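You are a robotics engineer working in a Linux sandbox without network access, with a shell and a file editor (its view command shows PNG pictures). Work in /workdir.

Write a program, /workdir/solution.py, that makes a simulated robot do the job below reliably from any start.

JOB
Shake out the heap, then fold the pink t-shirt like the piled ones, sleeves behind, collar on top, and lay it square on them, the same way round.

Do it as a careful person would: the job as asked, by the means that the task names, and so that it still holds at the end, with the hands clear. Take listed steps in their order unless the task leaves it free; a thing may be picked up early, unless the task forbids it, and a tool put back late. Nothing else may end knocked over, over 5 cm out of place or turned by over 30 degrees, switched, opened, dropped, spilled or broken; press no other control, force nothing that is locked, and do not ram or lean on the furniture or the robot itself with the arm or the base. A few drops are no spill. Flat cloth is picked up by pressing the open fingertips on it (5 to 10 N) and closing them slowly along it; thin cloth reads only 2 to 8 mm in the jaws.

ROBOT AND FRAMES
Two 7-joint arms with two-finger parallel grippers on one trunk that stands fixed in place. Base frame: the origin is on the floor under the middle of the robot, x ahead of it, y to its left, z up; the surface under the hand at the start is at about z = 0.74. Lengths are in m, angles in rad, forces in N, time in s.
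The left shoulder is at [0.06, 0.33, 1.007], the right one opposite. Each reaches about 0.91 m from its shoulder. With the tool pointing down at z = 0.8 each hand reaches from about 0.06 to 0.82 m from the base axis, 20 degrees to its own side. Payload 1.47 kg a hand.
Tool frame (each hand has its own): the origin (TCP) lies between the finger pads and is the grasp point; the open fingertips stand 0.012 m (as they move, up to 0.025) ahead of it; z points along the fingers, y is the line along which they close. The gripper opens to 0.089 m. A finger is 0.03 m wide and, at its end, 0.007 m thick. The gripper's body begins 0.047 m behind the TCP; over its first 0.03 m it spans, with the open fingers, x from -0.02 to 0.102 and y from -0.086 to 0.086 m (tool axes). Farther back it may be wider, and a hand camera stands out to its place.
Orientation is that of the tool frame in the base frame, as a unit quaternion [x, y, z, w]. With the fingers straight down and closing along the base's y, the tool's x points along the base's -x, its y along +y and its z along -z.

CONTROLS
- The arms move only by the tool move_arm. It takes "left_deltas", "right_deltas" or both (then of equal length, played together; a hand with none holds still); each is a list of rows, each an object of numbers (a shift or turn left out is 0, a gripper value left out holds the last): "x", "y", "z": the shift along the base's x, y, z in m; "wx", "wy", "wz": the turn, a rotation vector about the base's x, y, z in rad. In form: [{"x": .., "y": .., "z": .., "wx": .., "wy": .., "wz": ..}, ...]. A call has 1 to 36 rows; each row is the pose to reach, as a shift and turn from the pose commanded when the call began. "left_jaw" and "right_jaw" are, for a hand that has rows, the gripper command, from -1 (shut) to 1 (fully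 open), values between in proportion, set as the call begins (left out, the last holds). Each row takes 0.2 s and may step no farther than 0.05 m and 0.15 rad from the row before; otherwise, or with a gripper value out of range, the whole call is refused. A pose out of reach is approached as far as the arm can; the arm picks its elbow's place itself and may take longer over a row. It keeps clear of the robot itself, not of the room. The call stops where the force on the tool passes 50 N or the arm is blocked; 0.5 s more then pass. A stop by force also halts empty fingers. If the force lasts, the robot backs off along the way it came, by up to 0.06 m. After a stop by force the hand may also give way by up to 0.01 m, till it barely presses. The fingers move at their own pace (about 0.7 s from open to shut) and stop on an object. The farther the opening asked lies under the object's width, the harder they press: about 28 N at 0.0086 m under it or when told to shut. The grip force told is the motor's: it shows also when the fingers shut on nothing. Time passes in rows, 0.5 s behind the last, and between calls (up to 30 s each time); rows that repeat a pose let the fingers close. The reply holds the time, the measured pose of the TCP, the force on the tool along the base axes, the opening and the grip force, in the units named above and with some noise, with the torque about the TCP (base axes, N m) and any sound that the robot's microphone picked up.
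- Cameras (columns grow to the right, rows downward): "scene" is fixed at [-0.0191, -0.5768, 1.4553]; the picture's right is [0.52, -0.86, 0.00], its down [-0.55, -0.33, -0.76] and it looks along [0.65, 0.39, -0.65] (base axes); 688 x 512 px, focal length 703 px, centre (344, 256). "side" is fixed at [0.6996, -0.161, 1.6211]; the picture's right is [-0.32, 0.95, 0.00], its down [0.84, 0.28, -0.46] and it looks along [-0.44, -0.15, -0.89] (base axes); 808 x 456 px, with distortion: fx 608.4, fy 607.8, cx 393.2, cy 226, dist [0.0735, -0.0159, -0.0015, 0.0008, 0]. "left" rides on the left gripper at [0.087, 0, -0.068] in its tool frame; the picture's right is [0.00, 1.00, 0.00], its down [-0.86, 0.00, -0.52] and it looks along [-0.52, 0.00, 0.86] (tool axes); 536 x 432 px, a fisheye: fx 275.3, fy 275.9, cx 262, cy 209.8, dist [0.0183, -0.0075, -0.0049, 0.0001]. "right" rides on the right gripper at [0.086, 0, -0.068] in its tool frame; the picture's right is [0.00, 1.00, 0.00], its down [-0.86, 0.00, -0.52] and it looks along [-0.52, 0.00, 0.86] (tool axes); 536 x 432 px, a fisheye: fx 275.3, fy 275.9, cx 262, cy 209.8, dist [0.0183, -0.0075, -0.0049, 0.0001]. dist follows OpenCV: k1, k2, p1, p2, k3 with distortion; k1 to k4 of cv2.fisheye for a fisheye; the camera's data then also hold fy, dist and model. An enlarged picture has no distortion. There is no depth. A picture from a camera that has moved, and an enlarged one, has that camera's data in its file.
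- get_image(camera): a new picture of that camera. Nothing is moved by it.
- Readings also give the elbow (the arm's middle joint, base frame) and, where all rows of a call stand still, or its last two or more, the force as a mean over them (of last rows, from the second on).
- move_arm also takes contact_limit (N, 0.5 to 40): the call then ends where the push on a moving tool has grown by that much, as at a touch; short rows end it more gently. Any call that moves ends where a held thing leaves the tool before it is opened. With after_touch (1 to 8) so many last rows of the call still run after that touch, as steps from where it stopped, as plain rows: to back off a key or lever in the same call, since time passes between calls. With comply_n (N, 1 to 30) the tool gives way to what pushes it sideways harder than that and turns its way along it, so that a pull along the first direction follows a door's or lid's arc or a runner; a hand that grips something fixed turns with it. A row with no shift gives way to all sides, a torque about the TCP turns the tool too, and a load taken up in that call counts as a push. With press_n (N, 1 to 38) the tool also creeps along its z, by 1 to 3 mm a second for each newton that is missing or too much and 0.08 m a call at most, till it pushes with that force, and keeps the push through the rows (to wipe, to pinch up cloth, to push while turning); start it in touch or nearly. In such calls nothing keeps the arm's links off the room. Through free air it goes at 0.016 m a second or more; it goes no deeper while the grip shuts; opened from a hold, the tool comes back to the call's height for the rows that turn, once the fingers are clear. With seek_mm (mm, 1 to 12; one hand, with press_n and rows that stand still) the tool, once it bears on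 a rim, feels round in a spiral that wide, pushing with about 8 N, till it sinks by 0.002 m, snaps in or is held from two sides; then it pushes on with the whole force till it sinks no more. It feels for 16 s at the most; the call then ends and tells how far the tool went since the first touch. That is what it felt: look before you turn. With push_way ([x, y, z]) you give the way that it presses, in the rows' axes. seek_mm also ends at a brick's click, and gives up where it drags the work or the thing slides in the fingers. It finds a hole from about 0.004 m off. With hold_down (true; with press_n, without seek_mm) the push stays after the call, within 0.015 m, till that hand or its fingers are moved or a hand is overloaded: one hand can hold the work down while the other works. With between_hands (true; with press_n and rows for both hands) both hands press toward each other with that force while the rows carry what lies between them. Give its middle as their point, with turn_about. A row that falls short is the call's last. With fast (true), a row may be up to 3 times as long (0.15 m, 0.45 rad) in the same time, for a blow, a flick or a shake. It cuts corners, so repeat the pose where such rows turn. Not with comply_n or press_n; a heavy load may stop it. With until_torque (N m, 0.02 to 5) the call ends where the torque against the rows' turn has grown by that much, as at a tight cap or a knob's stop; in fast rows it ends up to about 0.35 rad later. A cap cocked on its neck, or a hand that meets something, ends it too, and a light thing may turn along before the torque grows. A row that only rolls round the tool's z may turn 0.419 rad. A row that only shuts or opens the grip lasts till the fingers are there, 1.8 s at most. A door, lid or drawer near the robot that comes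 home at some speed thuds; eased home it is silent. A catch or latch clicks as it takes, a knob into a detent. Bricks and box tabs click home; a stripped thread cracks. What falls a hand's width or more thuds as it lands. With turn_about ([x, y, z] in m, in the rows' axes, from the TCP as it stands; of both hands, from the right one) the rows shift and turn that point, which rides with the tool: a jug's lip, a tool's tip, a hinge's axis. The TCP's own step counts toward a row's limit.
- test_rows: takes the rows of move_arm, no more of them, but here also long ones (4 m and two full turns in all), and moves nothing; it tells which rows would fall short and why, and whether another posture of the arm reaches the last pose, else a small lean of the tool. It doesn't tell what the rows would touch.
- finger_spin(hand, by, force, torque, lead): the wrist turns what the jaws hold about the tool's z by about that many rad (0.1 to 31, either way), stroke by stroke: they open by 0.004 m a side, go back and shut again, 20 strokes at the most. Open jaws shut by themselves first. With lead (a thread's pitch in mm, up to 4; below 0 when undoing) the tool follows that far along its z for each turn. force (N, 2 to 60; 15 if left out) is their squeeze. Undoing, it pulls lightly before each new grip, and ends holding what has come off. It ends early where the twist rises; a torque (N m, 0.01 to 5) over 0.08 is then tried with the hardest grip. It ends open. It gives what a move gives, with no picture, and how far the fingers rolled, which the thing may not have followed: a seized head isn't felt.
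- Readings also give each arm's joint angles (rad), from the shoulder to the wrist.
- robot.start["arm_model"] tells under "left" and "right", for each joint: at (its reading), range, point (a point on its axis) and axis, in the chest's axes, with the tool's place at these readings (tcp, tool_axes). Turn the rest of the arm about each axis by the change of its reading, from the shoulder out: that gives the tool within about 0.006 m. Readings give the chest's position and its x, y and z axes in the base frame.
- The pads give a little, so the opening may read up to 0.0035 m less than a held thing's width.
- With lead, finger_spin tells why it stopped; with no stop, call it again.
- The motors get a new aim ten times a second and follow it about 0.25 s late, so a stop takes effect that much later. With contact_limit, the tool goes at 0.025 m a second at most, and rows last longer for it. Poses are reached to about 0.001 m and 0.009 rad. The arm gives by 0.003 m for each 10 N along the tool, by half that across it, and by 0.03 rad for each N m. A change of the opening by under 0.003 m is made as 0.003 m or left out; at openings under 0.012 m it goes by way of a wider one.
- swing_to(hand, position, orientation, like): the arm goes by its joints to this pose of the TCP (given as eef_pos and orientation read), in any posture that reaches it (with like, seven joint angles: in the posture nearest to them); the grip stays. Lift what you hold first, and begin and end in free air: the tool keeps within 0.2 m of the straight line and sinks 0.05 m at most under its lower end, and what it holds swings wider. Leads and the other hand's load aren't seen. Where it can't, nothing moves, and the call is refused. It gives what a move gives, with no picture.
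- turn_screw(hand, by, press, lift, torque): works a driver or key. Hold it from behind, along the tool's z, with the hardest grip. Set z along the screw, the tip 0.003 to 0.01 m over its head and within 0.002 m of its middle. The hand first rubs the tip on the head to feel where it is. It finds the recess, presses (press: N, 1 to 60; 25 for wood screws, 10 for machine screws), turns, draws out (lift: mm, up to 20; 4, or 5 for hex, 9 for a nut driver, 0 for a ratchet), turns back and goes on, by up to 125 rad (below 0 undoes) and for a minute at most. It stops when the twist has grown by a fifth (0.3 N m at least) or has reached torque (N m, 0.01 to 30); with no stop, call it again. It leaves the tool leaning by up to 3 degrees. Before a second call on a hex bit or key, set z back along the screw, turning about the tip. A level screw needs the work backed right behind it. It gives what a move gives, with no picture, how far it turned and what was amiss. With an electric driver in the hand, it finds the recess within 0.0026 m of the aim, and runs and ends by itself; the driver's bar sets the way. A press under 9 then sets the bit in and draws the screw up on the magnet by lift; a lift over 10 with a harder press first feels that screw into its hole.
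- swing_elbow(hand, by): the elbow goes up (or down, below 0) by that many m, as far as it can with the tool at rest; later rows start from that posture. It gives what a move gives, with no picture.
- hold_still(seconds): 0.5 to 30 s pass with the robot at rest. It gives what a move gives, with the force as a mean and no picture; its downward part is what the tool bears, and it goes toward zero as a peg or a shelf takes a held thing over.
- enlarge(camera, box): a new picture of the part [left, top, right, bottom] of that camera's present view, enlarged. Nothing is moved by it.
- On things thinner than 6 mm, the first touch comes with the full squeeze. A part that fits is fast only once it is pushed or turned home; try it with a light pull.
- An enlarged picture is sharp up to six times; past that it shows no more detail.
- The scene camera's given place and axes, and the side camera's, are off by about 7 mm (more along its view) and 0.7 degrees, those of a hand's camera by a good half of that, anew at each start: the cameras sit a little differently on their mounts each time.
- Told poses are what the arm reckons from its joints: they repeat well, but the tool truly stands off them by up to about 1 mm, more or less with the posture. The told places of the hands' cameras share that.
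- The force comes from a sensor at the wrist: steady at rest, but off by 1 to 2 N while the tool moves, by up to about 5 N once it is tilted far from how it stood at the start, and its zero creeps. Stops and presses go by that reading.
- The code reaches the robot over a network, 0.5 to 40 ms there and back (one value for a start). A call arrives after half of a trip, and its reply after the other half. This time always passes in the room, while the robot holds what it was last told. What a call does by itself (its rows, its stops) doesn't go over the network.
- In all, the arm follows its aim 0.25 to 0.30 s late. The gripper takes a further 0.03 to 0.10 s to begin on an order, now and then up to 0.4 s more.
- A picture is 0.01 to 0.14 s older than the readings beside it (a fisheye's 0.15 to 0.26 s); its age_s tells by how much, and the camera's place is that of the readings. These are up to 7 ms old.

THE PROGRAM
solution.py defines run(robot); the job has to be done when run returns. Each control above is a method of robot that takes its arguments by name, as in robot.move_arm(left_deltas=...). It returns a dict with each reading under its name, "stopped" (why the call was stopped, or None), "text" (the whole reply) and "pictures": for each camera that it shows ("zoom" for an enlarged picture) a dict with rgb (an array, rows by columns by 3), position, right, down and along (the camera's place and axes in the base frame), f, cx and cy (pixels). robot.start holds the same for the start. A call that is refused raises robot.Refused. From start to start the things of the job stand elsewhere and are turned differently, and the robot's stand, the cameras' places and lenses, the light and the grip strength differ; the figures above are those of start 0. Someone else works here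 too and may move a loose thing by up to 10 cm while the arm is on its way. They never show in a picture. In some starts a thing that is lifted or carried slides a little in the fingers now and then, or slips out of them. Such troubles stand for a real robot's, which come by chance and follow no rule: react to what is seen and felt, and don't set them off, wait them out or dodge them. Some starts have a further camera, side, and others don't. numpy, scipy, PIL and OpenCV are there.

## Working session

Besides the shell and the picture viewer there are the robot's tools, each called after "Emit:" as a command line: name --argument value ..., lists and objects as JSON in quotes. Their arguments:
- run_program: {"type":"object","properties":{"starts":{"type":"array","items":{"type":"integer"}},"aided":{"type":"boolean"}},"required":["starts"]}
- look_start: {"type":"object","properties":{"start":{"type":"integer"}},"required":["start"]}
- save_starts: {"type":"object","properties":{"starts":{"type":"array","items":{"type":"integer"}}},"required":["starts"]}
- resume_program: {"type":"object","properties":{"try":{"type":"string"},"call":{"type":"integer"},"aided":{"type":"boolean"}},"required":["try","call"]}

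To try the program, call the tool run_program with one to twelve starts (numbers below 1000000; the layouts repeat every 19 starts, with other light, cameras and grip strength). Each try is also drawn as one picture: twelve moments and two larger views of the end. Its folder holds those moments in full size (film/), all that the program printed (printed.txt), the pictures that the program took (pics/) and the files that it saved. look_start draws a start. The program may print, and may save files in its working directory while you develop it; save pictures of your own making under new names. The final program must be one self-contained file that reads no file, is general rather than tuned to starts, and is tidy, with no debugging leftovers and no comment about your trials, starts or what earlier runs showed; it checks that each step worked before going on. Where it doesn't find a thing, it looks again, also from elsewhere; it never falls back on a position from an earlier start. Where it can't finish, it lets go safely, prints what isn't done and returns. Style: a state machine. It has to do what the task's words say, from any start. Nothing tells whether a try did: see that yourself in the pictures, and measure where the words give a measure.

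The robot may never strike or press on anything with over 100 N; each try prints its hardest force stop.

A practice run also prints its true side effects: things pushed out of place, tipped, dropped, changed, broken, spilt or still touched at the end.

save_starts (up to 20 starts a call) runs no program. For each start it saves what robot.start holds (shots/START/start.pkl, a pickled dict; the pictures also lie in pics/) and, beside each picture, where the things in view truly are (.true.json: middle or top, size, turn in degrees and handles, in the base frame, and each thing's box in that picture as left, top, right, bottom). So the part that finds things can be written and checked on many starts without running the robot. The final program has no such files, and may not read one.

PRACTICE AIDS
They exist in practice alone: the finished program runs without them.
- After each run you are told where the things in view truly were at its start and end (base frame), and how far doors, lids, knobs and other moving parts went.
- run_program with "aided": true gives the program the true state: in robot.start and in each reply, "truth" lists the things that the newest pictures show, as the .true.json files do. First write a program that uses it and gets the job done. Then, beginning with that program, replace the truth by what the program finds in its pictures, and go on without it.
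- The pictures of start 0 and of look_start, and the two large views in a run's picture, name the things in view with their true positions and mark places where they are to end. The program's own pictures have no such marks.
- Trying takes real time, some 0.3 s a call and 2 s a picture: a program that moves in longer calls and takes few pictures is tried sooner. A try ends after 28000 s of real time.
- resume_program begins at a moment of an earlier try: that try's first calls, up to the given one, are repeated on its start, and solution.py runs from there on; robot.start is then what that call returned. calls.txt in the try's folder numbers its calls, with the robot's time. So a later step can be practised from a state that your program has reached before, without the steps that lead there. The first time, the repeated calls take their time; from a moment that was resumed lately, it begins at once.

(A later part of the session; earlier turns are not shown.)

View /workdir/v/hands0.jpg

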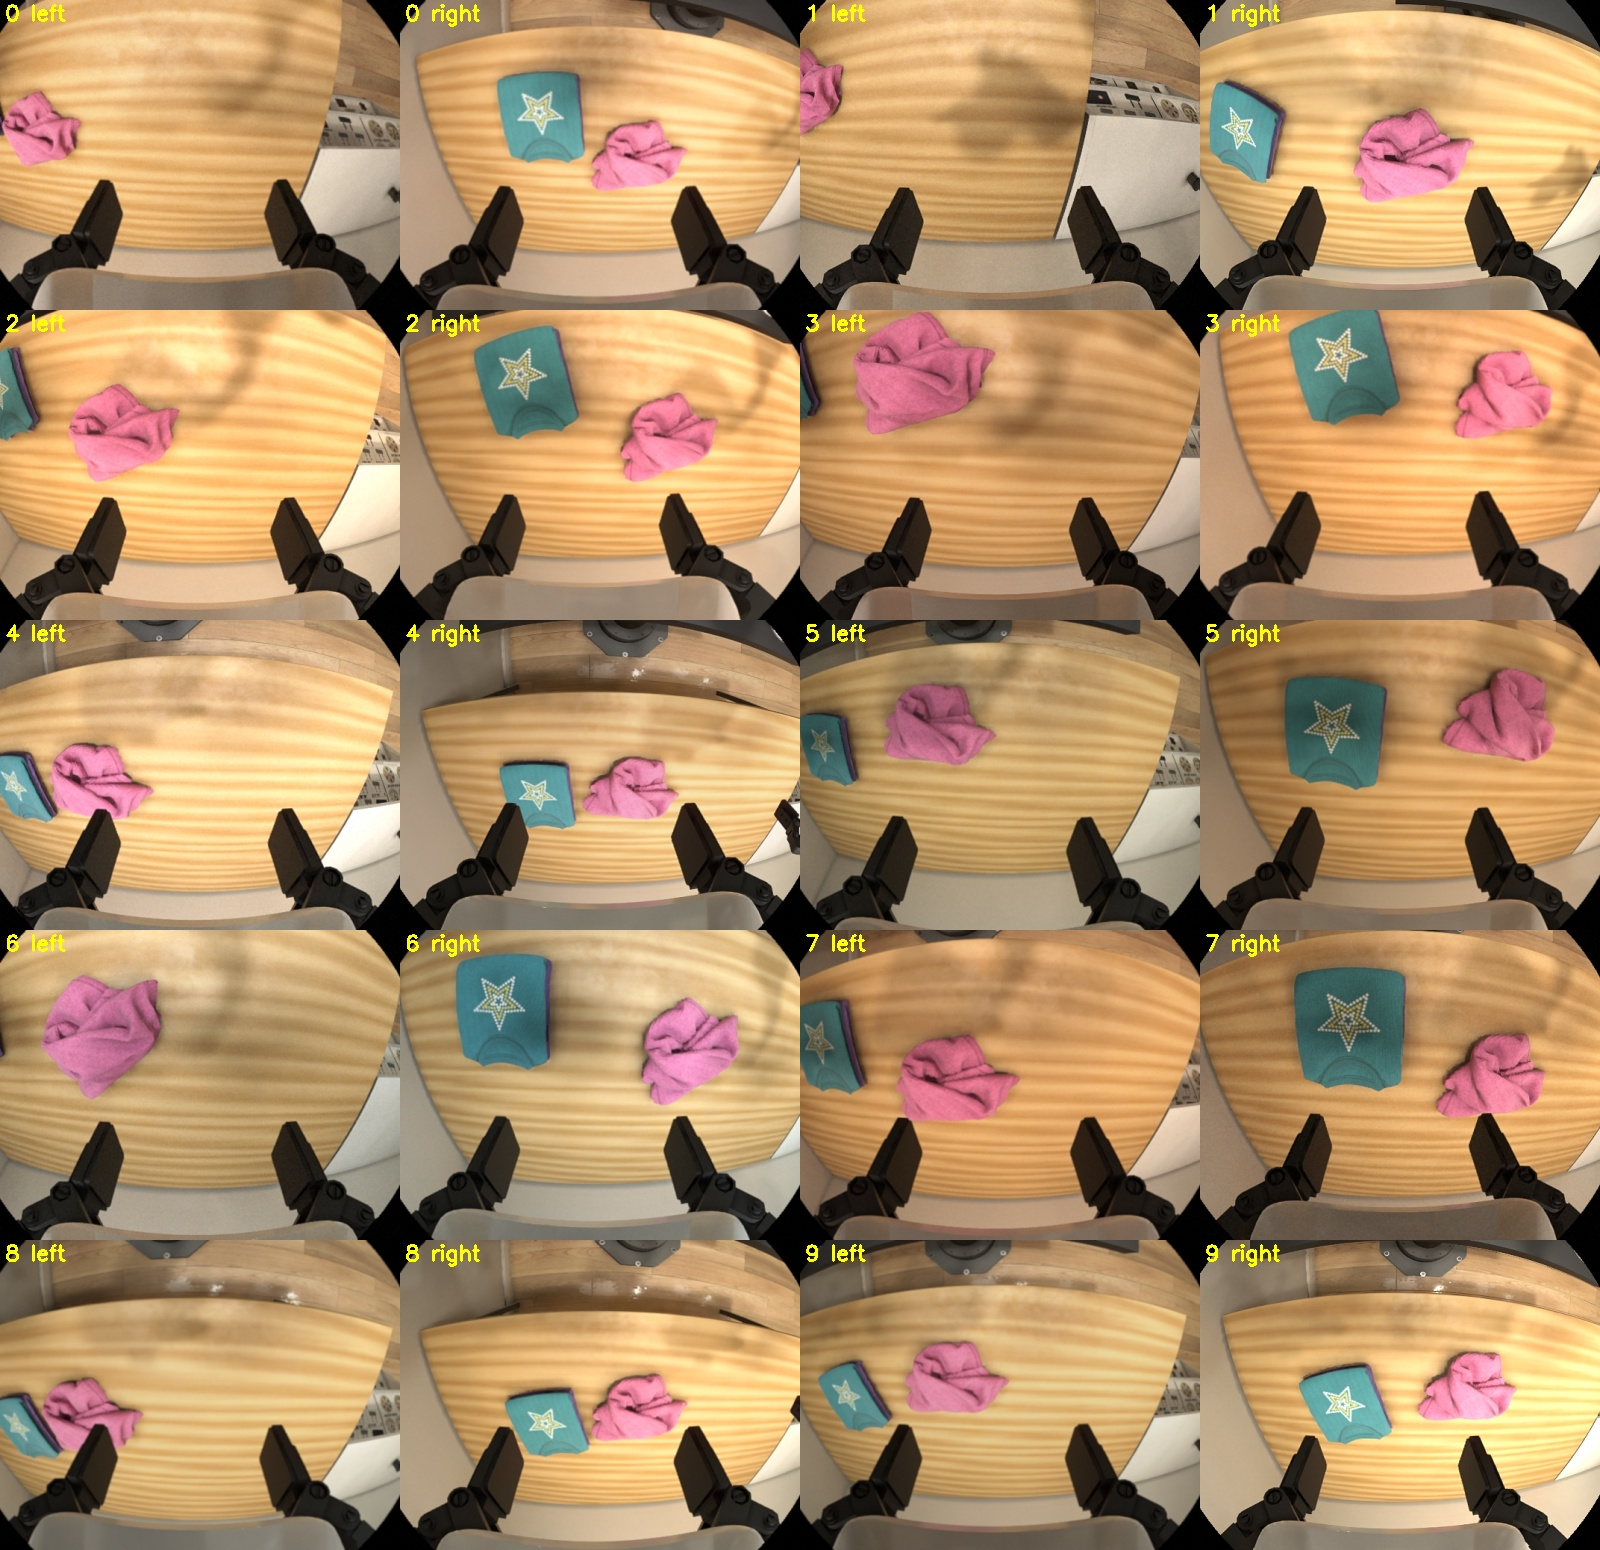

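View /workdir/v/hands1.jpg

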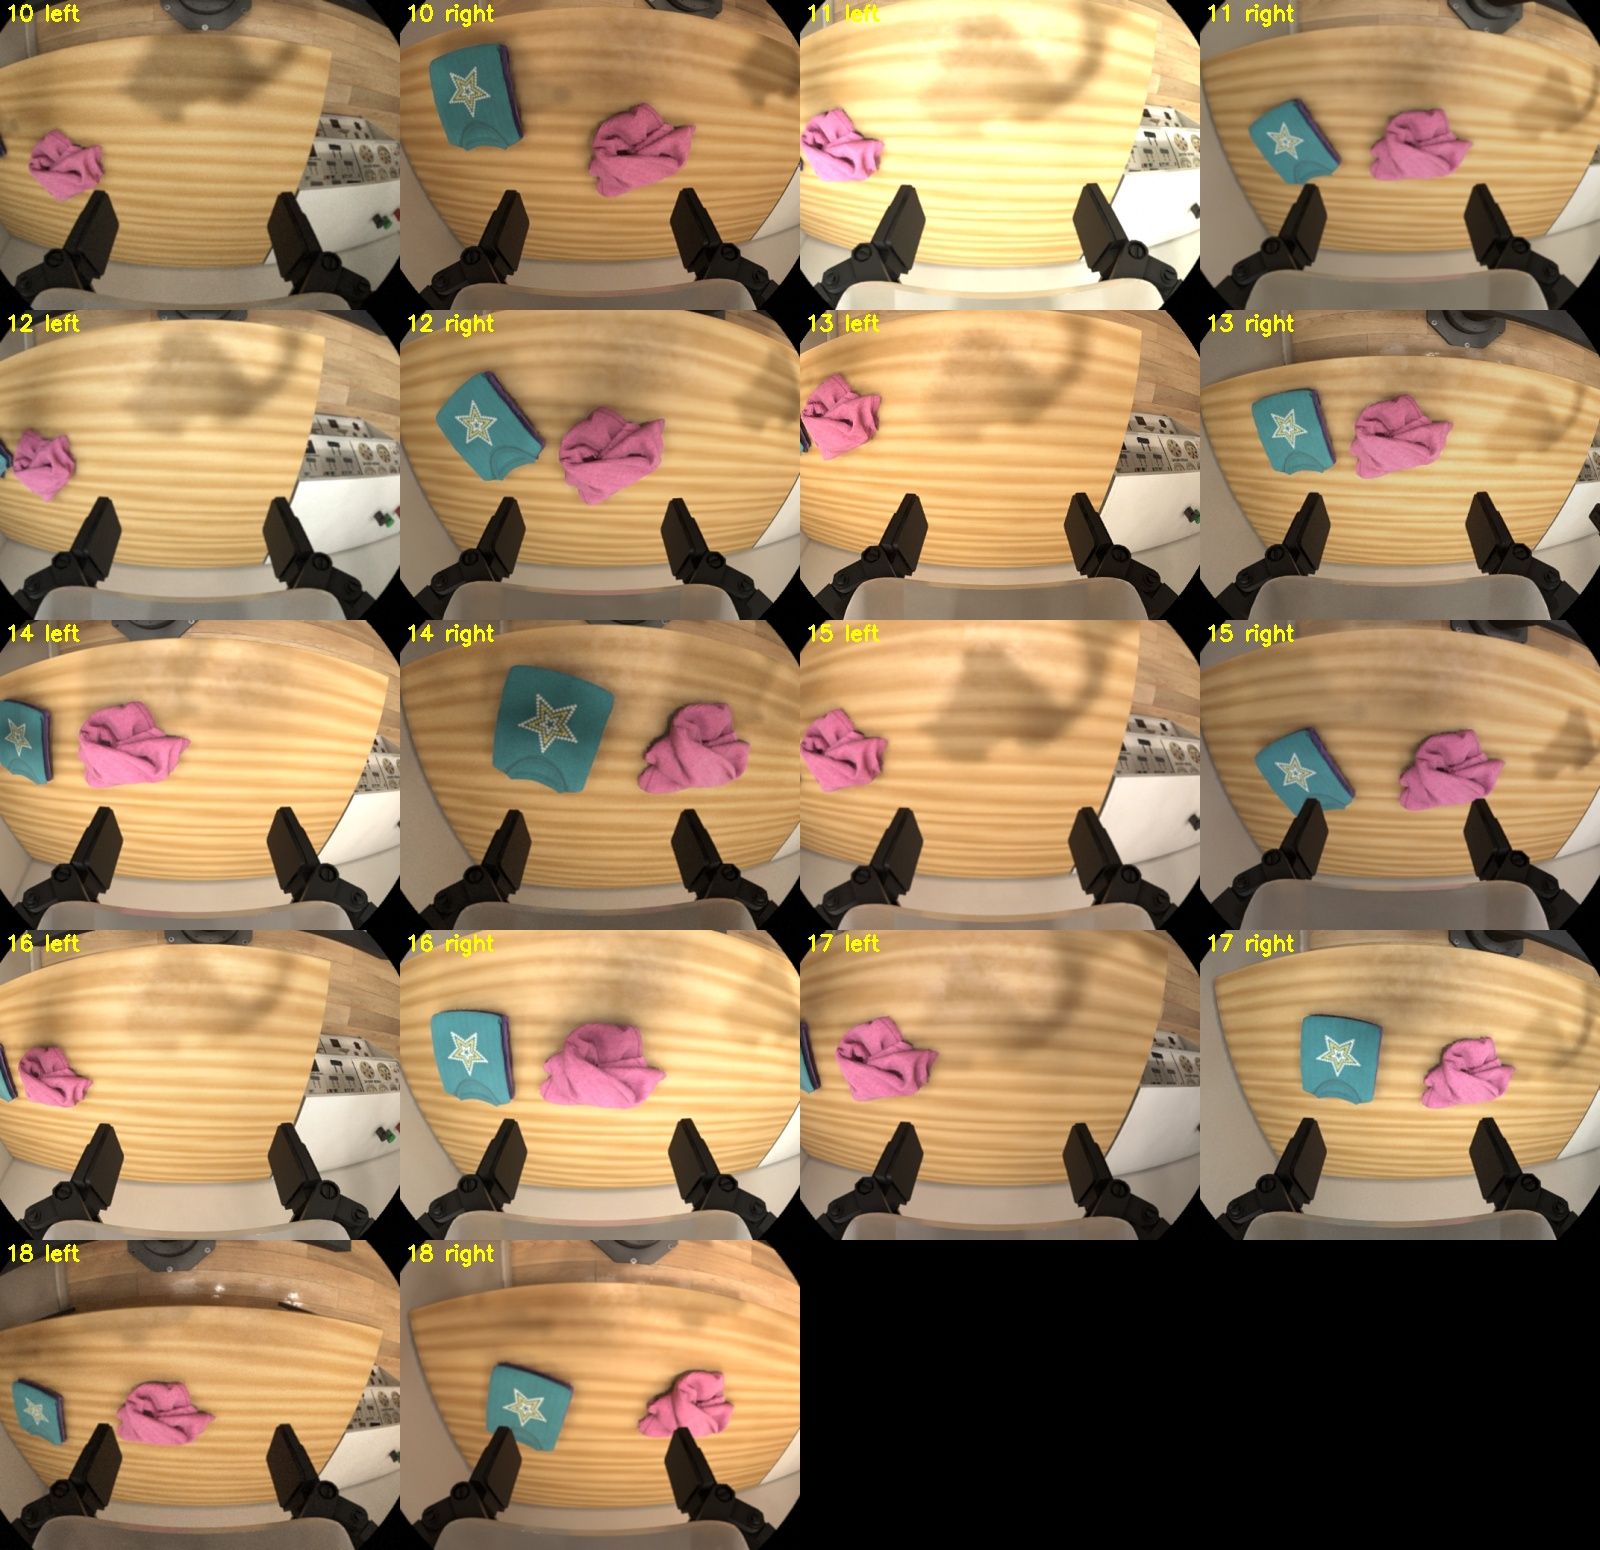

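View /workdir/v/fixed0.jpg

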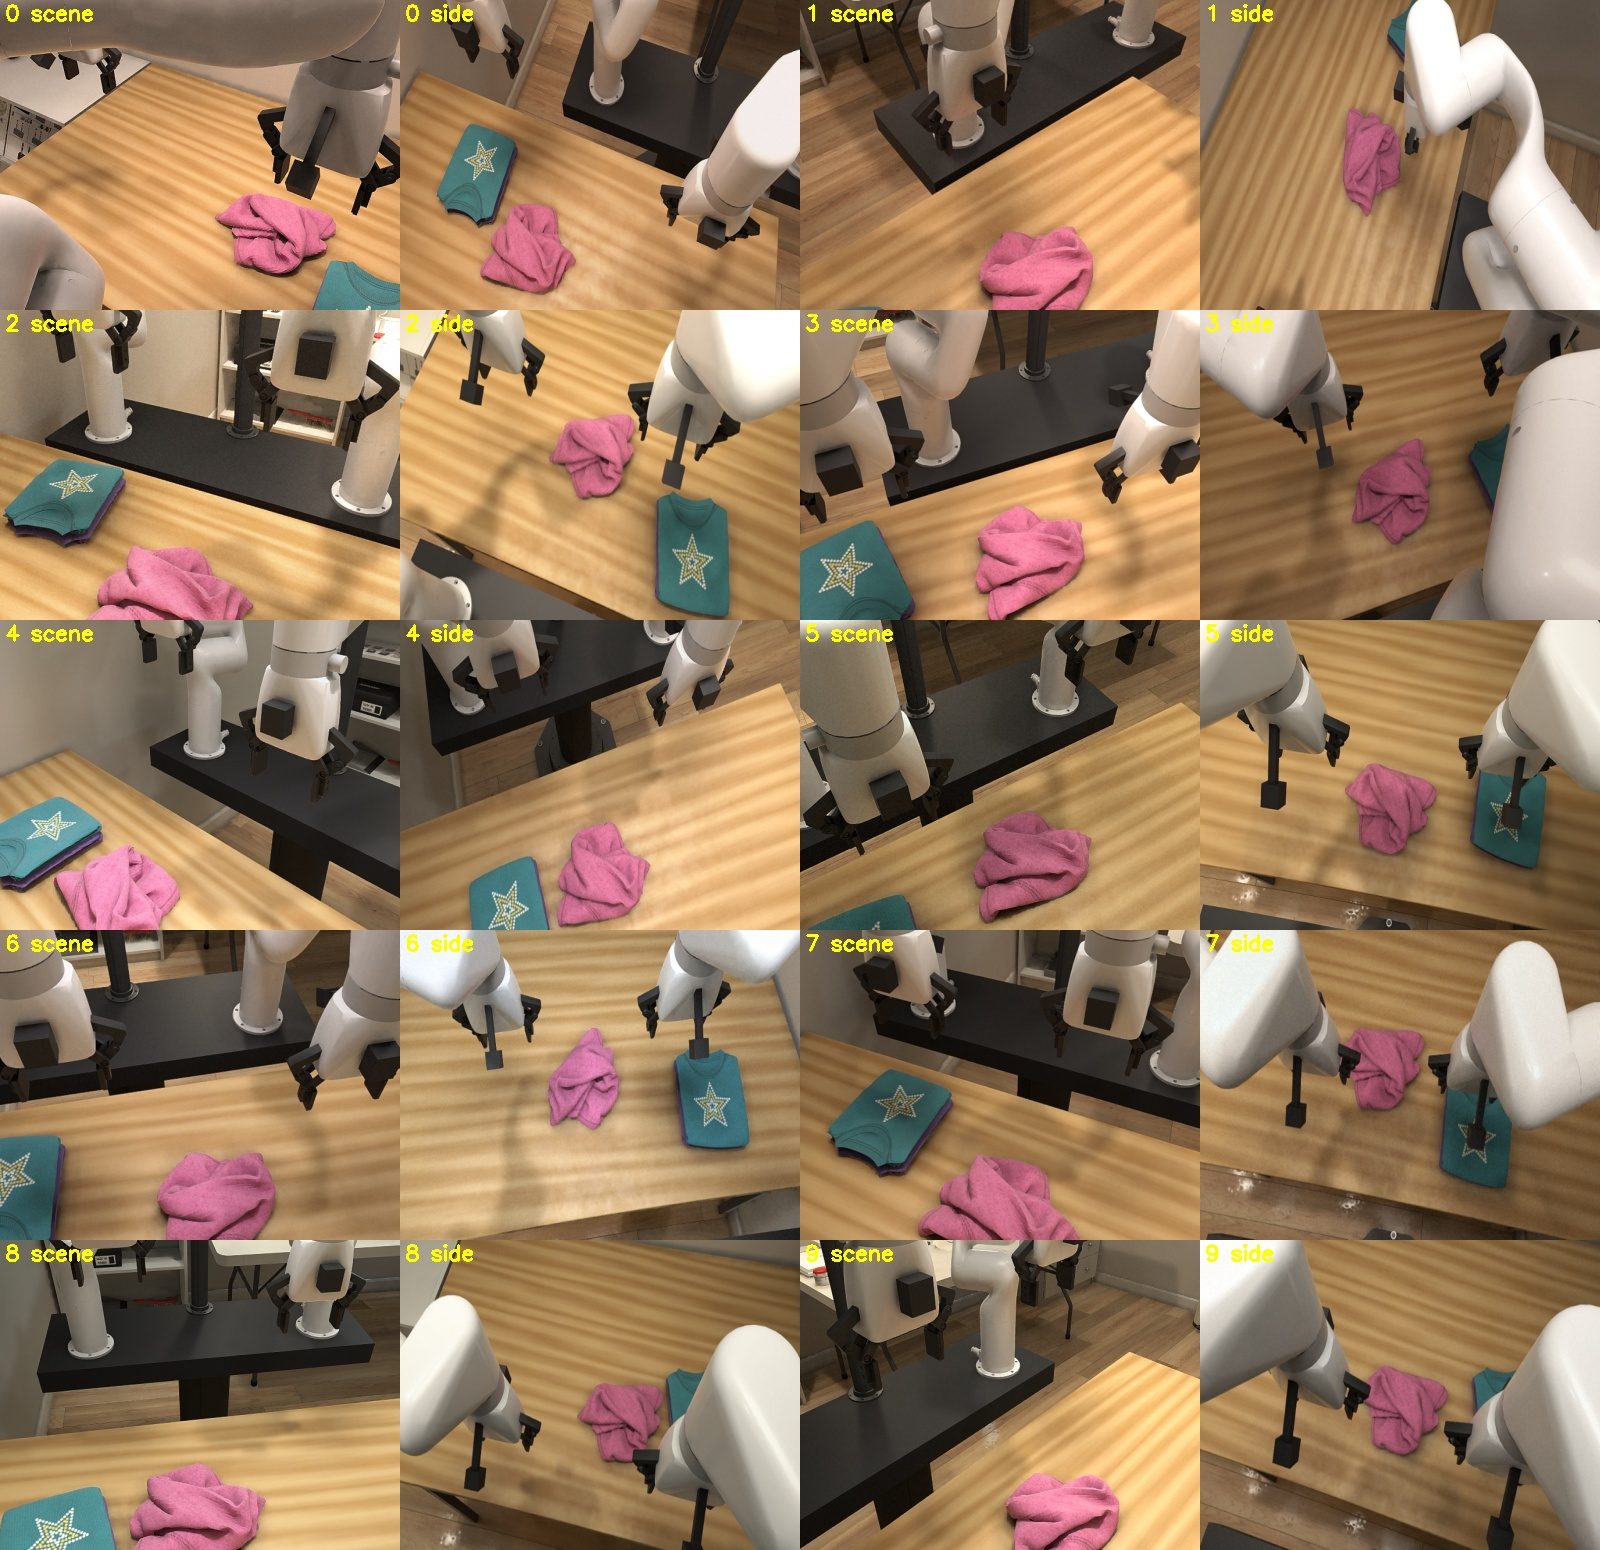

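View /workdir/v/fixed1.jpg

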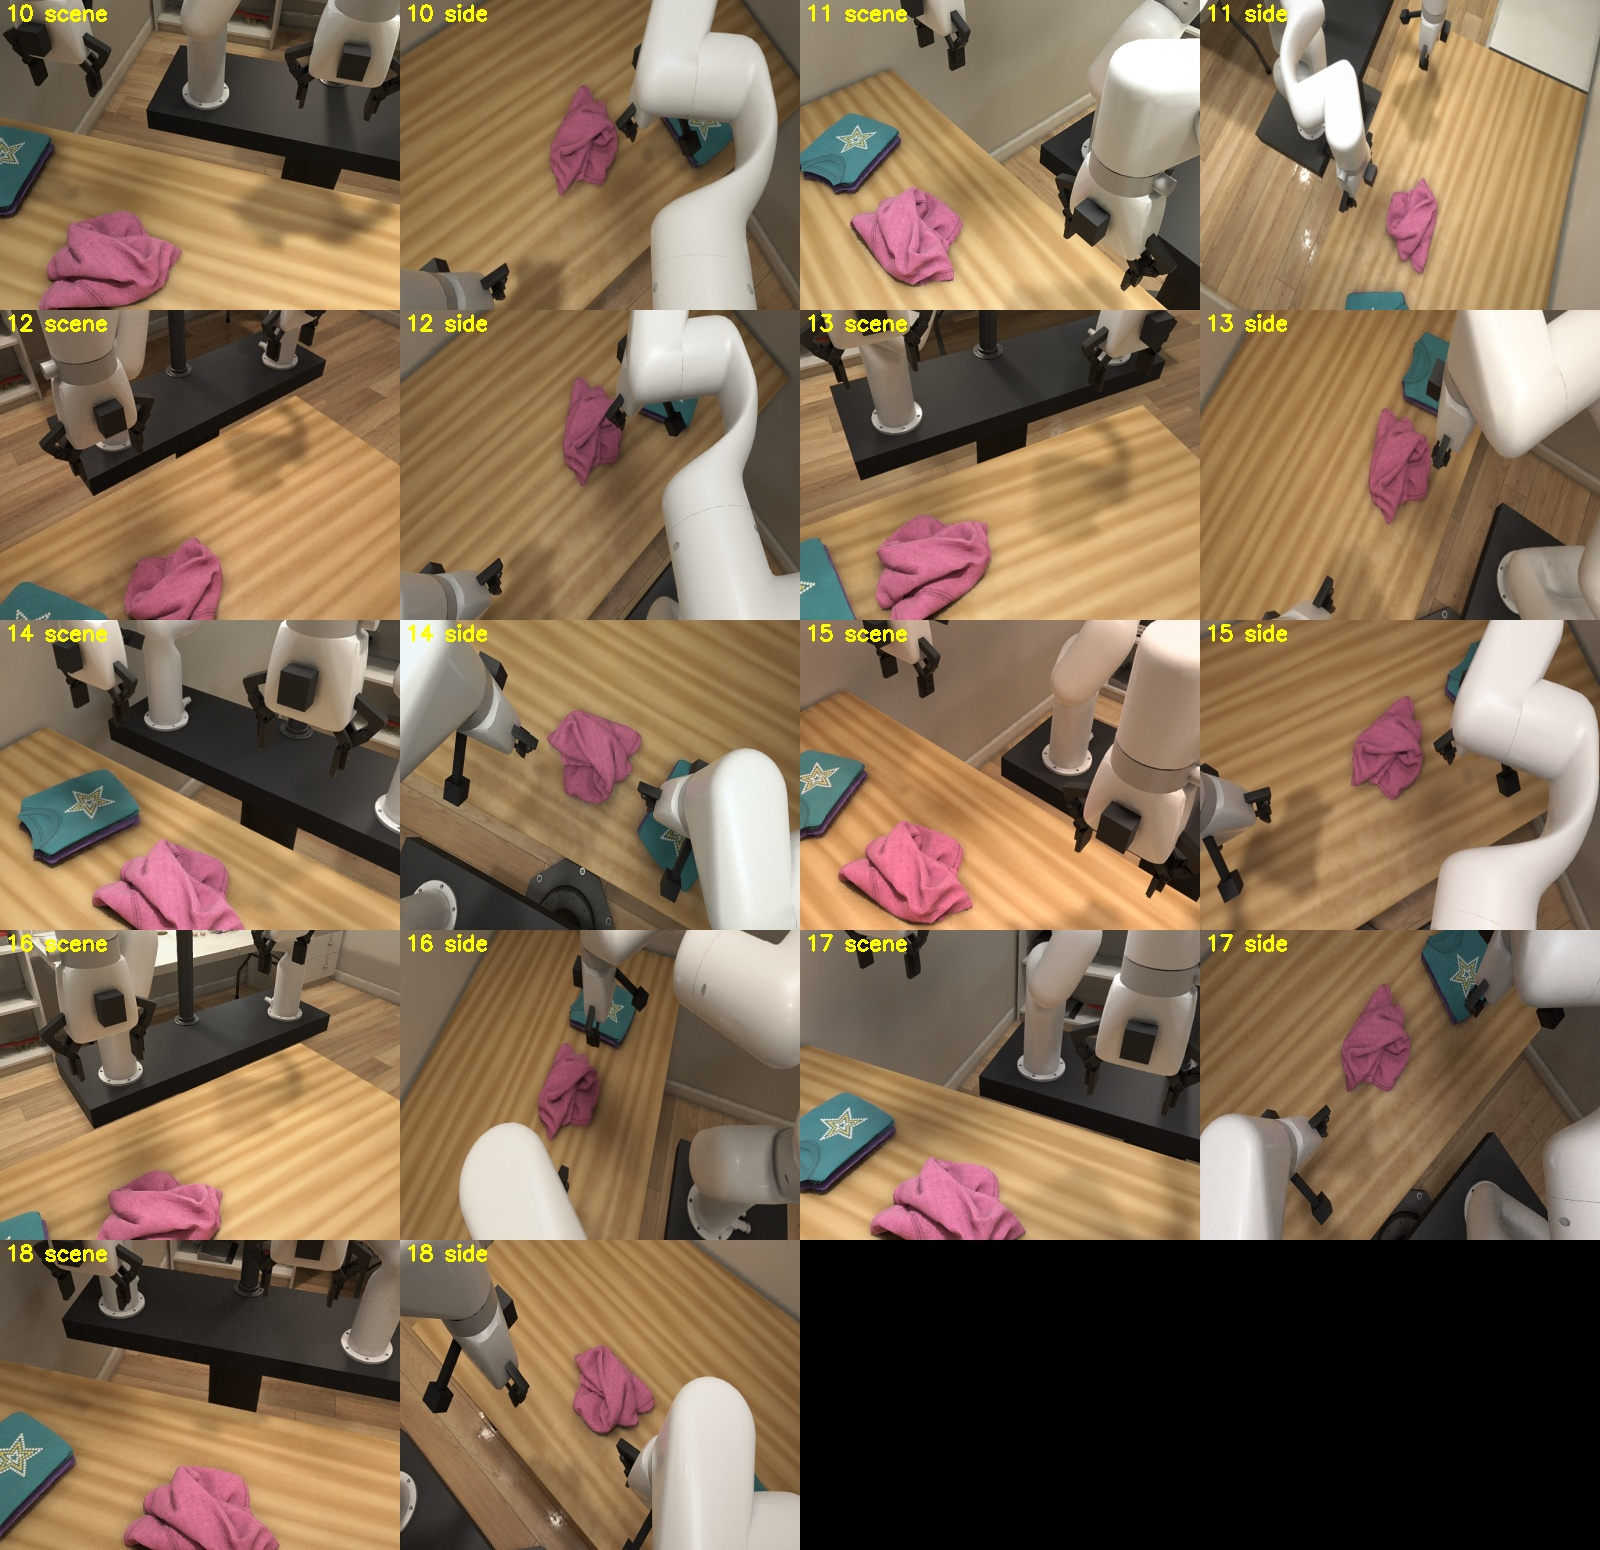

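```bash
cd /workdir; cat > vis.py <<'EOF'
import numpy as np, cv2, json, pickle
def project(cam, P):
    d = np.asarray(P, float) - np.asarray(cam['position'])
    x, y, z = d @ np.asarray(cam['right']), d @ np.asarray(cam['down']), d @ np.asarray(cam['along'])
    fx, fy = cam['f'], cam.get('fy', cam['f'])
    if cam.get('model') == 'fisheye':
        r = np.hypot(x, y) + 1e-12; th = np.arctan2(r, z); k = cam['dist']; t2 = th*th
        td = th*(1+t2*(k[0]+t2*(k[1]+t2*(k[2]+t2*k[3]))))
        u, v, ok = x/r*td, y/r*td, th < 1.25
    else:
        ok = z > 1e-3; z = np.where(ok, z, 1); u, v = x/z, y/z
        if 'dist' in cam:
            k1,k2,p1,p2,k3 = cam['dist']; r2 = u*u+v*v; ok = ok & (r2 < 1.5)
            s = 1+r2*(k1+r2*(k2+r2*k3))
            u, v = u*s+2*p1*u*v+p2*(r2+2*u*u), v*s+p1*(r2+2*v*v)+2*p2*u*v
    return np.stack([fx*u+cam['cx'], fy*v+cam['cy']], -1), ok
def ortho(cam, x0,x1,y0,y1,res,z=0.74):
    xs = np.arange(x1, x0, -res); ys = np.arange(y1, y0, -res)
    X, Y = np.meshgrid(xs, ys, indexing='ij')
    uv, ok = project(cam, np.stack([X, Y, np.full_like(X, z)], -1))
    uv[~ok] = -10
    return cv2.remap(np.ascontiguousarray(cam['rgb']), uv[...,0].astype('f4'), uv[...,1].astype('f4'), cv2.INTER_CUBIC)
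def load(path):
    c = json.load(open(path[:-4]+'.json')); c['rgb'] = cv2.imread(path)[:,:,::-1].copy(); return c
def sheet(tiles, cols, path, size=None, labels=None):
    out=[]
    for i,t in enumerate(tiles):
        t=np.ascontiguousarray(t)
        if size: t=cv2.resize(t,size,interpolation=cv2.INTER_AREA)
        else: t=t.copy()
        if labels: cv2.putText(t,str(labels[i]),(4,16),0,0.5,(0,0,0),3); cv2.putText(t,str(labels[i]),(4,16),0,0.5,(255,255,0),1)
        out.append(t)
    while len(out)%cols: out.append(out[0]*0)
    cv2.imwrite(path, np.vstack([np.hstack(out[i:i+cols]) for i in range(0,len(out),cols)])[:,:,::-1])
EOF
python3 -c "
from vis import *
tiles=[]
res=0.005
for s in range(19):
    d=pickle.load(open(f'shots/{s}/start.pkl','rb'))
    a=ortho(d['pictures']['left'],0,1.2,-1.15,0.85,res); b=ortho(d['pictures']['right'],0,1.2,-1.15,0.85,res)
    ym=(d['left_eef_pos'][1]+d['right_eef_pos'][1])/2
    k=int((0.85-ym)/res); a[:,k:]=b[:,k:]
    for x in np.arange(0,1.21,0.2): cv2.line(a,(0,int((1.2-x)/res)),(400,int((1.2-x)/res)),(0,0,255),1)
    for y in np.arange(-1,0.81,0.2): cv2.line(a,(int((0.85-y)/res),0),(int((0.85-y)/res),240),(0,0,255) if abs(y)>.01 else (255,0,0),1)
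    for sy in (.33,-.33): cv2.circle(a,(int((0.85-sy)/res),int(1.14/res)),int(.72/res),(0,255,0),1)
    tiles.append(a)
sheet(tiles,4,'v/ortho.jpg',labels=list(range(19)))
"
```

```text
(no output)
```

View /workdir/v/ortho.jpg

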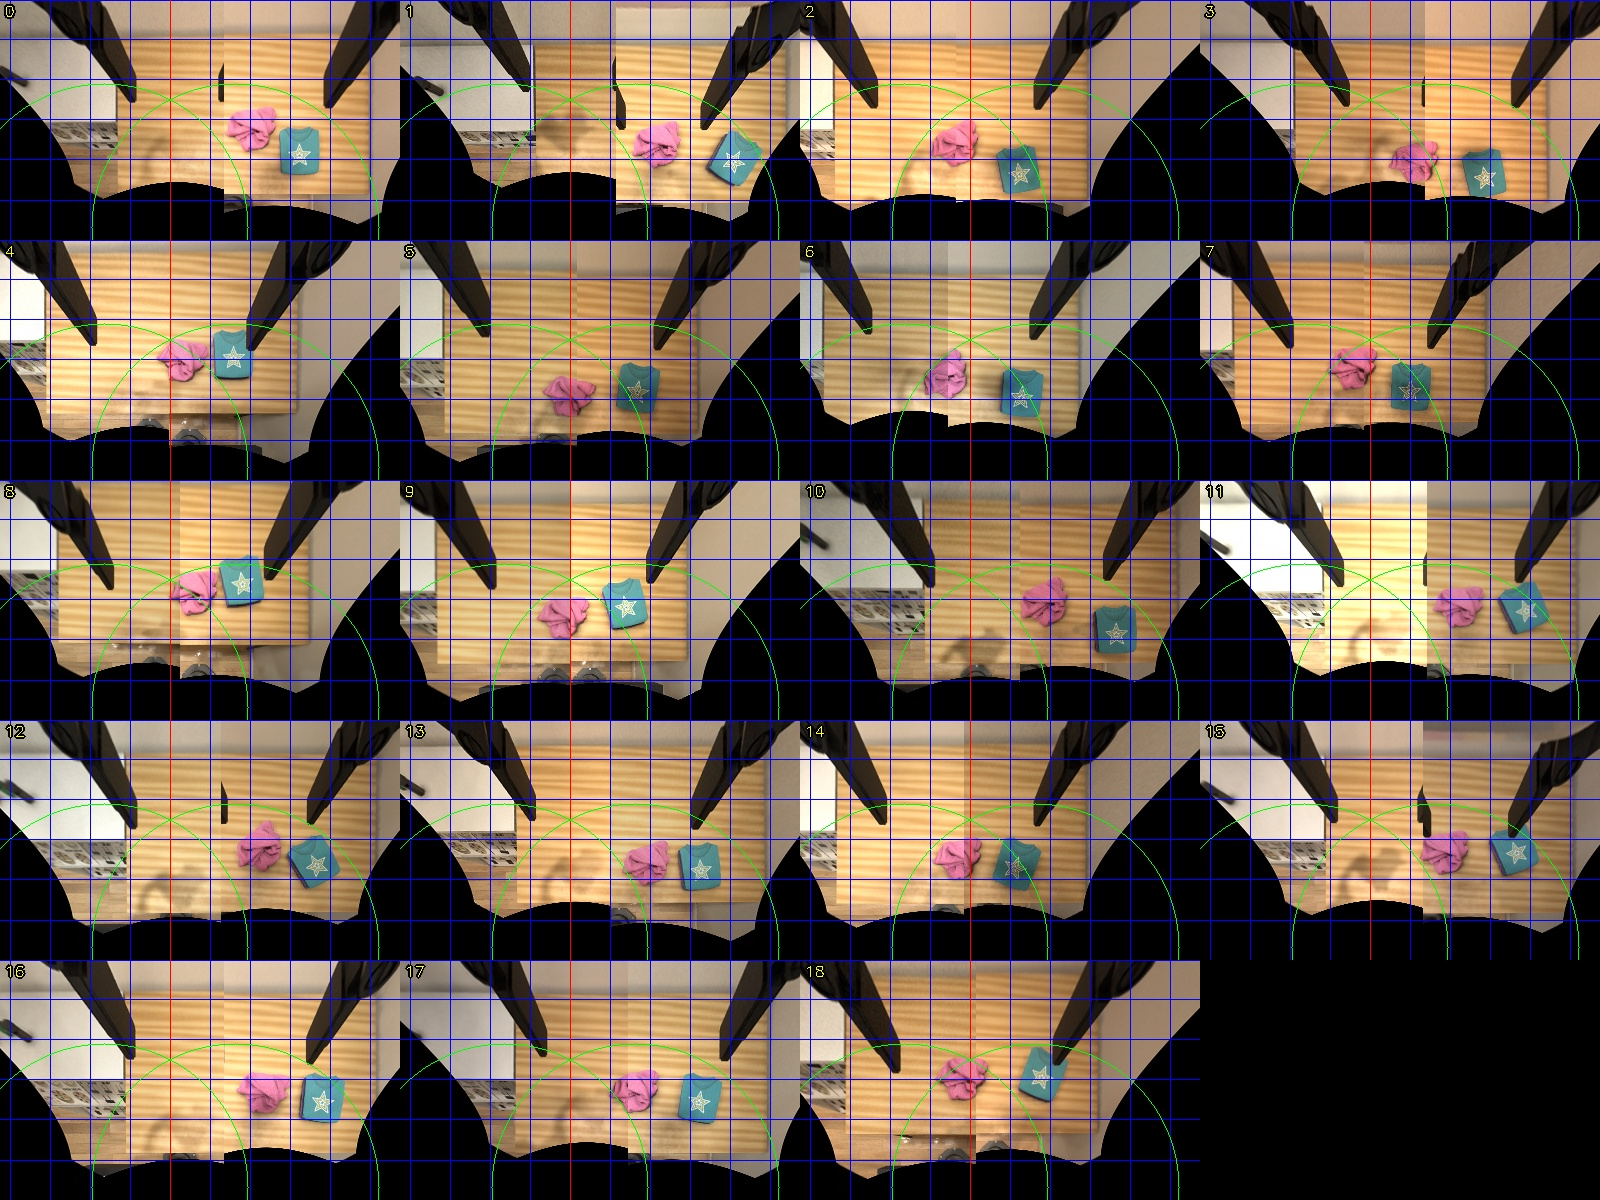

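```bash
cd /workdir; cat > lib0.py <<'EOF'
import time, math
import numpy as np, cv2
from scipy.spatial.transform import Rotation as Rot
HANDS=('left','right')
def frame(z, y):
    z=np.asarray(z,float); z=z/np.linalg.norm(z); y=np.asarray(y,float); y=y-z*(y@z); y/=np.linalg.norm(y)
    return Rot.from_matrix(np.c_[np.cross(y,z),y,z])
def down(yaw=0.): return frame([0,0,-1],[-math.sin(yaw),math.cos(yaw),0])
class Rig:
    def __init__(s,robot): s.r=robot; s.last=dict(robot.start); s.t0=time.time()
    def pos(s,h): return np.array(s.last[h+'_eef_pos'])
    def rot(s,h): return Rot.from_quat(s.last[h+'_orientation'])
    def call(s,name,**k):
        t=time.time(); o=getattr(s.r,name)(**k); s.last.update(o)
        if name not in('get_image','enlarge'):
            print(f"  [{name} t={o.get('time')} real {time.time()-t:.1f}] stop={o.get('stopped')} "+' | '.join(f"{h[0]} {np.round(s.pos(h),3)} F{s.last[h+'_force']} gap {s.last[h+'_finger_gap']}" for h in HANDS), list(o.get('pictures',{})),flush=True)
        return o
    def look(s,cam):
        o=s.call('get_image',camera=cam); return o['pictures'][cam]
    def truth(s):
        for t in s.last.get('truth',[]) if isinstance(s.last.get('truth',[]),list) else s.last['truth'].get('things',[]):
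            if 'pink' in t['name']: print('   truth',t); return t
    def rows(s,paths,**k):
        n=max(len(p) for p in paths.values()); o=None
        for a in range(0,n,36):
            args={}
            for h,p in paths.items():
                p=list(p)+[p[-1]]*(n-len(p)); p0,r0=s.pos(h),s.rot(h)
                args[h+'_deltas']=[dict(zip(('x','y','z','wx','wy','wz'),map(float,np.r_[q-p0,(r*r0.inv()).as_rotvec()]))) for q,r in p[a:a+36]]
            o=s.call('move_arm',**args,**k)
            if o['stopped']: break
        return o
    def go(s,step=0.04,turn=0.13,hold=0,**k):
        """left=[(p,r),...] waypoints"""
        ways={h:k.pop(h) for h in HANDS if h in k}
        ways={h:([w] if isinstance(w,tuple) else w) for h,w in ways.items()}
        cur={h:(s.pos(h),s.rot(h)) for h in ways}; paths={h:[] for h in ways}
        for i in range(max(len(w) for w in ways.values())):
            nxt={}
            for h,w in ways.items():
                p,r=w[min(i,len(w)-1)]; nxt[h]=(cur[h][0] if p is None else np.array(p,float), cur[h][1] if r is None else r)
            n=max(1,*[math.ceil(max(np.linalg.norm(nxt[h][0]-cur[h][0])/step,(nxt[h][1]*cur[h][1].inv()).magnitude()/turn)) for h in ways])
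            for h in ways:
                w=(nxt[h][1]*cur[h][1].inv()).as_rotvec()
                paths[h]+=[(cur[h][0]+(nxt[h][0]-cur[h][0])*j/n, Rot.from_rotvec(w*j/n)*cur[h][1]) for j in range(1,n+1)]
            cur=nxt
        for h in paths: paths[h]+=[paths[h][-1]]*hold
        return s.rows(paths,**k)
    def jaw(s,n=3,**k):
        args={}
        for h in HANDS:
            if h in k: args[h+'_jaw']=k.pop(h); args[h+'_deltas']=[{'x':0.}]*n
        return s.call('move_arm',**args,**k)
EOF
cat > solution.py <<'EOF'
import sys, os
sys.path.insert(0,'/workdir')
from lib0 import *
def run(robot):
    print(os.getcwd(), [k for k in dir(robot) if not k.startswith('_')])
    g=Rig(robot); t=g.truth()
    c=np.array(t['centre'])
    g.go(right=([c[0]-0.03,c[1],0.95],down()),left=([0.4,0.15,1.05],down()))
    g.look('right')
    o=g.go(right=([c[0],c[1],0.84],down()))
    o=g.go(right=([c[0],c[1],0.74],None),contact_limit=5,step=0.01); print(o['text'])
    o=g.jaw(right=-1,n=5); print(o['text'])
    g.go(right=[([c[0],c[1],1.05],None),([0.5,-0.15,1.35],None)])
    g.go(left=([0.45,0.25,1.0],frame([0,-1,-0.35],[1,0,0])))
    for c in ('left','right','scene','side'):
        t=time.time(); g.look(c); print('pic',time.time()-t); g.truth()
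    print(g.last['text'])
EOF
```

```text
(no output)
```

Emit:
run_program --starts '[0]' --aided true

```text
start 0: the program ran to its end; ended at 21 s after 11 calls; force stops 0; side effects: tee is still touched; picture: runs/002_start0/film.png
truly, at the start (base frame, m): pink t-shirt middle [0.555, -0.416, 0.766], its own corners (two of the hem, then the upper outer ends) [[0.572, -0.425, 0.741], [0.543, -0.364, 0.741], [0.525, -0.326, 0.745], [0.614, -0.496, 0.741]], the middle of its top edge [0.565, -0.302, 0.741], 23% lying open; folded teal t-shirt middle [0.441, -0.633, 0.771], turned -89.0 degrees; folded purple t-shirt middle [0.448, -0.632, 0.75], turned -90.0 degrees
truly, at the end (base frame, m): pink t-shirt middle [0.506, -0.21, 1.238], its own corners (two of the hem, then the upper outer ends) [[0.524, -0.21, 1.24], [0.496, -0.211, 1.184], [0.472, -0.178, 1.19], [0.556, -0.234, 1.178]], the middle of its top edge [0.521, -0.15, 1.164], 15% lying open
1, -0.01]
left_finger_gap: 0.0888
left_gripper_force: 0.1
left_joint angles: [0.414, -0.321, 0.063, 2.126, 0.021, 1.335, -2.672]
left_elbow: [0.0199, 0.3441, 1.302]
right_eef_pos: [0.5603, -0.415, 0.7791]
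right_orientation: [-0.002, 1.0, 0.001, 0.005]
right_force: [0.4, 1.5, 16.3]
right_mean force: [-0.13, 1.46, 13.22]
right_wrist_torque: [0.1, 0.03, 0.0]
right_finger_gap: 0.0228
right_gripper_force: 26.0
right_joint angles: [-0.349, 0.414, 0.182, 2.1, -0.119, 0.627, 3.051]
right_elbow: [0.218, -0.3781, 1.2542]
right joints allow a turn about the tool's z of: [0.698, -6.283]
chest position: [-0.0003, 0.0002, 1.0069]
chest axes: [[1.0, 0.0, 0.0003], [0.0, 1.0, -0.0003], [-0.0003, 0.0003, 1.0]]
  [move_arm t=18.1 real 53.5] stop=None l [0.4  0.15 1.05] F[0.4, 0.2, -0.2] gap 0.0888 | r [ 0.506 -0.206  1.277] F[0.3, 0.2, -1.0] gap 0.0204 []
  [move_arm t=21.0 real 29.6] stop=None l [0.432 0.213 1.019] F[0.1, 0.2, -0.2] gap 0.0888 | r [ 0.506 -0.206  1.277] F[0.1, -0.1, -0.6] gap 0.0204 []
pic 1.5932838916778564
   truth {'name': 'pink t-shirt', 'centre': [0.506, -0.21, 1.238], 'corners': [[0.417, -0.242, 1.237], [0.563, -0.278, 1.192], [0.592, -0.197, 1.254], [0.413, -0.161, 1.21]], 'top_z': 1.294, 'own_corners': [[0.524, -0.21, 1.24], [0.496, -0.211, 1.184], [0.472, -0.178, 1.19], [0.556, -0.234, 1.178]], 'lies_open': 0.15, 'neck': [0.521, -0.15, 1.164]}
pic 1.6946446895599365
   truth {'name': 'pink t-shirt', 'centre': [0.506, -0.21, 1.238], 'corners': [[0.417, -0.242, 1.237], [0.563, -0.278, 1.192], [0.592, -0.197, 1.254], [0.413, -0.161, 1.21]], 'top_z': 1.294, 'own_corners': [[0.524, -0.21, 1.24], [0.496, -0.211, 1.184], [0.472, -0.178, 1.19], [0.556, -0.234, 1.178]], 'lies_open': 0.15, 'neck': [0.521, -0.15, 1.164]}
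pic 1.4479429721832275
   truth {'name': 'pink t-shirt', 'centre': [0.506, -0.21, 1.238], 'corners': [[0.417, -0.242, 1.237], [0.563, -0.278, 1.191], [0.592, -0.197, 1.254], [0.413, -0.16, 1.21]], 'top_z': 1.294, 'own_corners': [[0.524, -0.21, 1.24], [0.496, -0.211, 1.184], [0.472, -0.178, 1.19], [0.556, -0.234, 1.178]], 'lies_open': 0.15, 'neck': [0.521, -0.15, 1.164]}
pic 1.5308053493499756
   truth {'name': 'pink t-shirt', 'centre': [0.506, -0.21, 1.238], 'corners': [[0.417, -0.242, 1.237], [0.562, -0.277, 1.191], [0.592, -0.197, 1.254], [0.413, -0.16, 1.21]], 'top_z': 1.294, 'own_corners': [[0.524, -0.21, 1.24], [0.496, -0.211, 1.184], [0.472, -0.178, 1.19], [0.556, -0.234, 1.178]], 'lies_open': 0.15, 'neck': [0.521, -0.15, 1.164]}
taken
```

```bash
cd /workdir; ls -R runs | head -50; cat runs/002_start0/calls.txt | cut -c1-200; grep -v '^left_\|^right_\|^chest' runs/002_start0/printed.txt | cut -c1-250 | head -30
```

```text
runs:
002_start0

runs/002_start0:
calls.txt
film
film.png
pics
printed.txt
solution.py

runs/002_start0/film:
00_0s.png
01_0s.png
02_5s.png
03_5s.png
04_12s.png
05_12s.png
06_18s.png
07_18s.png
08_21s.png
09_21s.png
10_21s.png
11_21s.png

runs/002_start0/pics:
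000_left.json
000_left.png
000_right.json
000_right.png
000_scene.json
000_scene.png
000_side.json
000_side.png
002_right.json
002_right.png
011_left.json
011_left.png
012_right.json
012_right.png
013_scene.json
013_scene.png
014_side.json
014_side.png
1 3.0 s move_arm
2 3.0 s get_image
3 5.0 s move_arm
4 8.9 s move_arm
5 12.3 s move_arm
6 18.1 s move_arm
7 21.0 s move_arm
8 21.1 s get_image
9 21.1 s get_image
10 21.2 s get_image
11 21.2 s get_image
/workdir/runs/002_start0 ['Refused', 'start']
   truth {'name': 'pink t-shirt', 'centre': [0.555, -0.416, 0.766], 'corners': [[0.447, -0.371, 0.745], [0.485, -0.489, 0.771], [0.645, -0.516, 0.747], [0.599, -0.311, 0.748]], 'top_z': 0.813, 'own_corners': [[0.572, -0.425, 0.741], [0.543, -0.364, 0
  [move_arm t=3.0 real 1.6] stop=None l [0.4   0.15  1.051] F[0.0, -0.1, -0.1] gap 0.0888 | r [ 0.524 -0.417  0.95 ] F[-0.3, 0.1, 0.0] gap 0.0888 []
  [move_arm t=5.0 real 1.1] stop=None l [0.4  0.15 1.05] F[0.3, 0.3, 0.0] gap 0.0888 | r [ 0.556 -0.416  0.841] F[0.1, 0.1, 0.0] gap 0.0888 []
  [move_arm t=8.9 real 18.1] stop=stopped in row 9 (right hand): the force on the tool changed by as much as was asked; the commanded pose now lies on the row's line, as far along as the tool got l [0.4  0.15 1.05] F[-0.1, 0.4, 0.0] gap 0.0888 | r [ 
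time: 8.9
right joints allow a turn about the tool's z of: [0.698, -6.283]
stopped in row 9 (right hand): the force on the tool changed by as much as was asked; the commanded pose now lies on the row's line, as far along as the tool got
  [move_arm t=12.3 real 27.9] stop=None l [0.4   0.15  1.051] F[0.1, 0.3, 0.0] gap 0.0888 | r [ 0.56  -0.415  0.779] F[0.4, 1.5, 16.3] gap 0.0228 []
time: 12.3
right joints allow a turn about the tool's z of: [0.698, -6.283]
  [move_arm t=18.1 real 53.5] stop=None l [0.4  0.15 1.05] F[0.4, 0.2, -0.2] gap 0.0888 | r [ 0.506 -0.206  1.277] F[0.3, 0.2, -1.0] gap 0.0204 []
  [move_arm t=21.0 real 29.6] stop=None l [0.432 0.213 1.019] F[0.1, 0.2, -0.2] gap 0.0888 | r [ 0.506 -0.206  1.277] F[0.1, -0.1, -0.6] gap 0.0204 []
pic 1.5932838916778564
   truth {'name': 'pink t-shirt', 'centre': [0.506, -0.21, 1.238], 'corners': [[0.417, -0.242, 1.237], [0.563, -0.278, 1.192], [0.592, -0.197, 1.254], [0.413, -0.161, 1.21]], 'top_z': 1.294, 'own_corners': [[0.524, -0.21, 1.24], [0.496, -0.211, 1.184
pic 1.6946446895599365
   truth {'name': 'pink t-shirt', 'centre': [0.506, -0.21, 1.238], 'corners': [[0.417, -0.242, 1.237], [0.563, -0.278, 1.192], [0.592, -0.197, 1.254], [0.413, -0.161, 1.21]], 'top_z': 1.294, 'own_corners': [[0.524, -0.21, 1.24], [0.496, -0.211, 1.184
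pic 1.4479429721832275
   truth {'name': 'pink t-shirt', 'centre': [0.506, -0.21, 1.238], 'corners': [[0.417, -0.242, 1.237], [0.563, -0.278, 1.191], [0.592, -0.197, 1.254], [0.413, -0.16, 1.21]], 'top_z': 1.294, 'own_corners': [[0.524, -0.21, 1.24], [0.496, -0.211, 1.184]
pic 1.5308053493499756
   truth {'name': 'pink t-shirt', 'centre': [0.506, -0.21, 1.238], 'corners': [[0.417, -0.242, 1.237], [0.562, -0.277, 1.191], [0.592, -0.197, 1.254], [0.413, -0.16, 1.21]], 'top_z': 1.294, 'own_corners': [[0.524, -0.21, 1.24], [0.496, -0.211, 1.184]
taken
```

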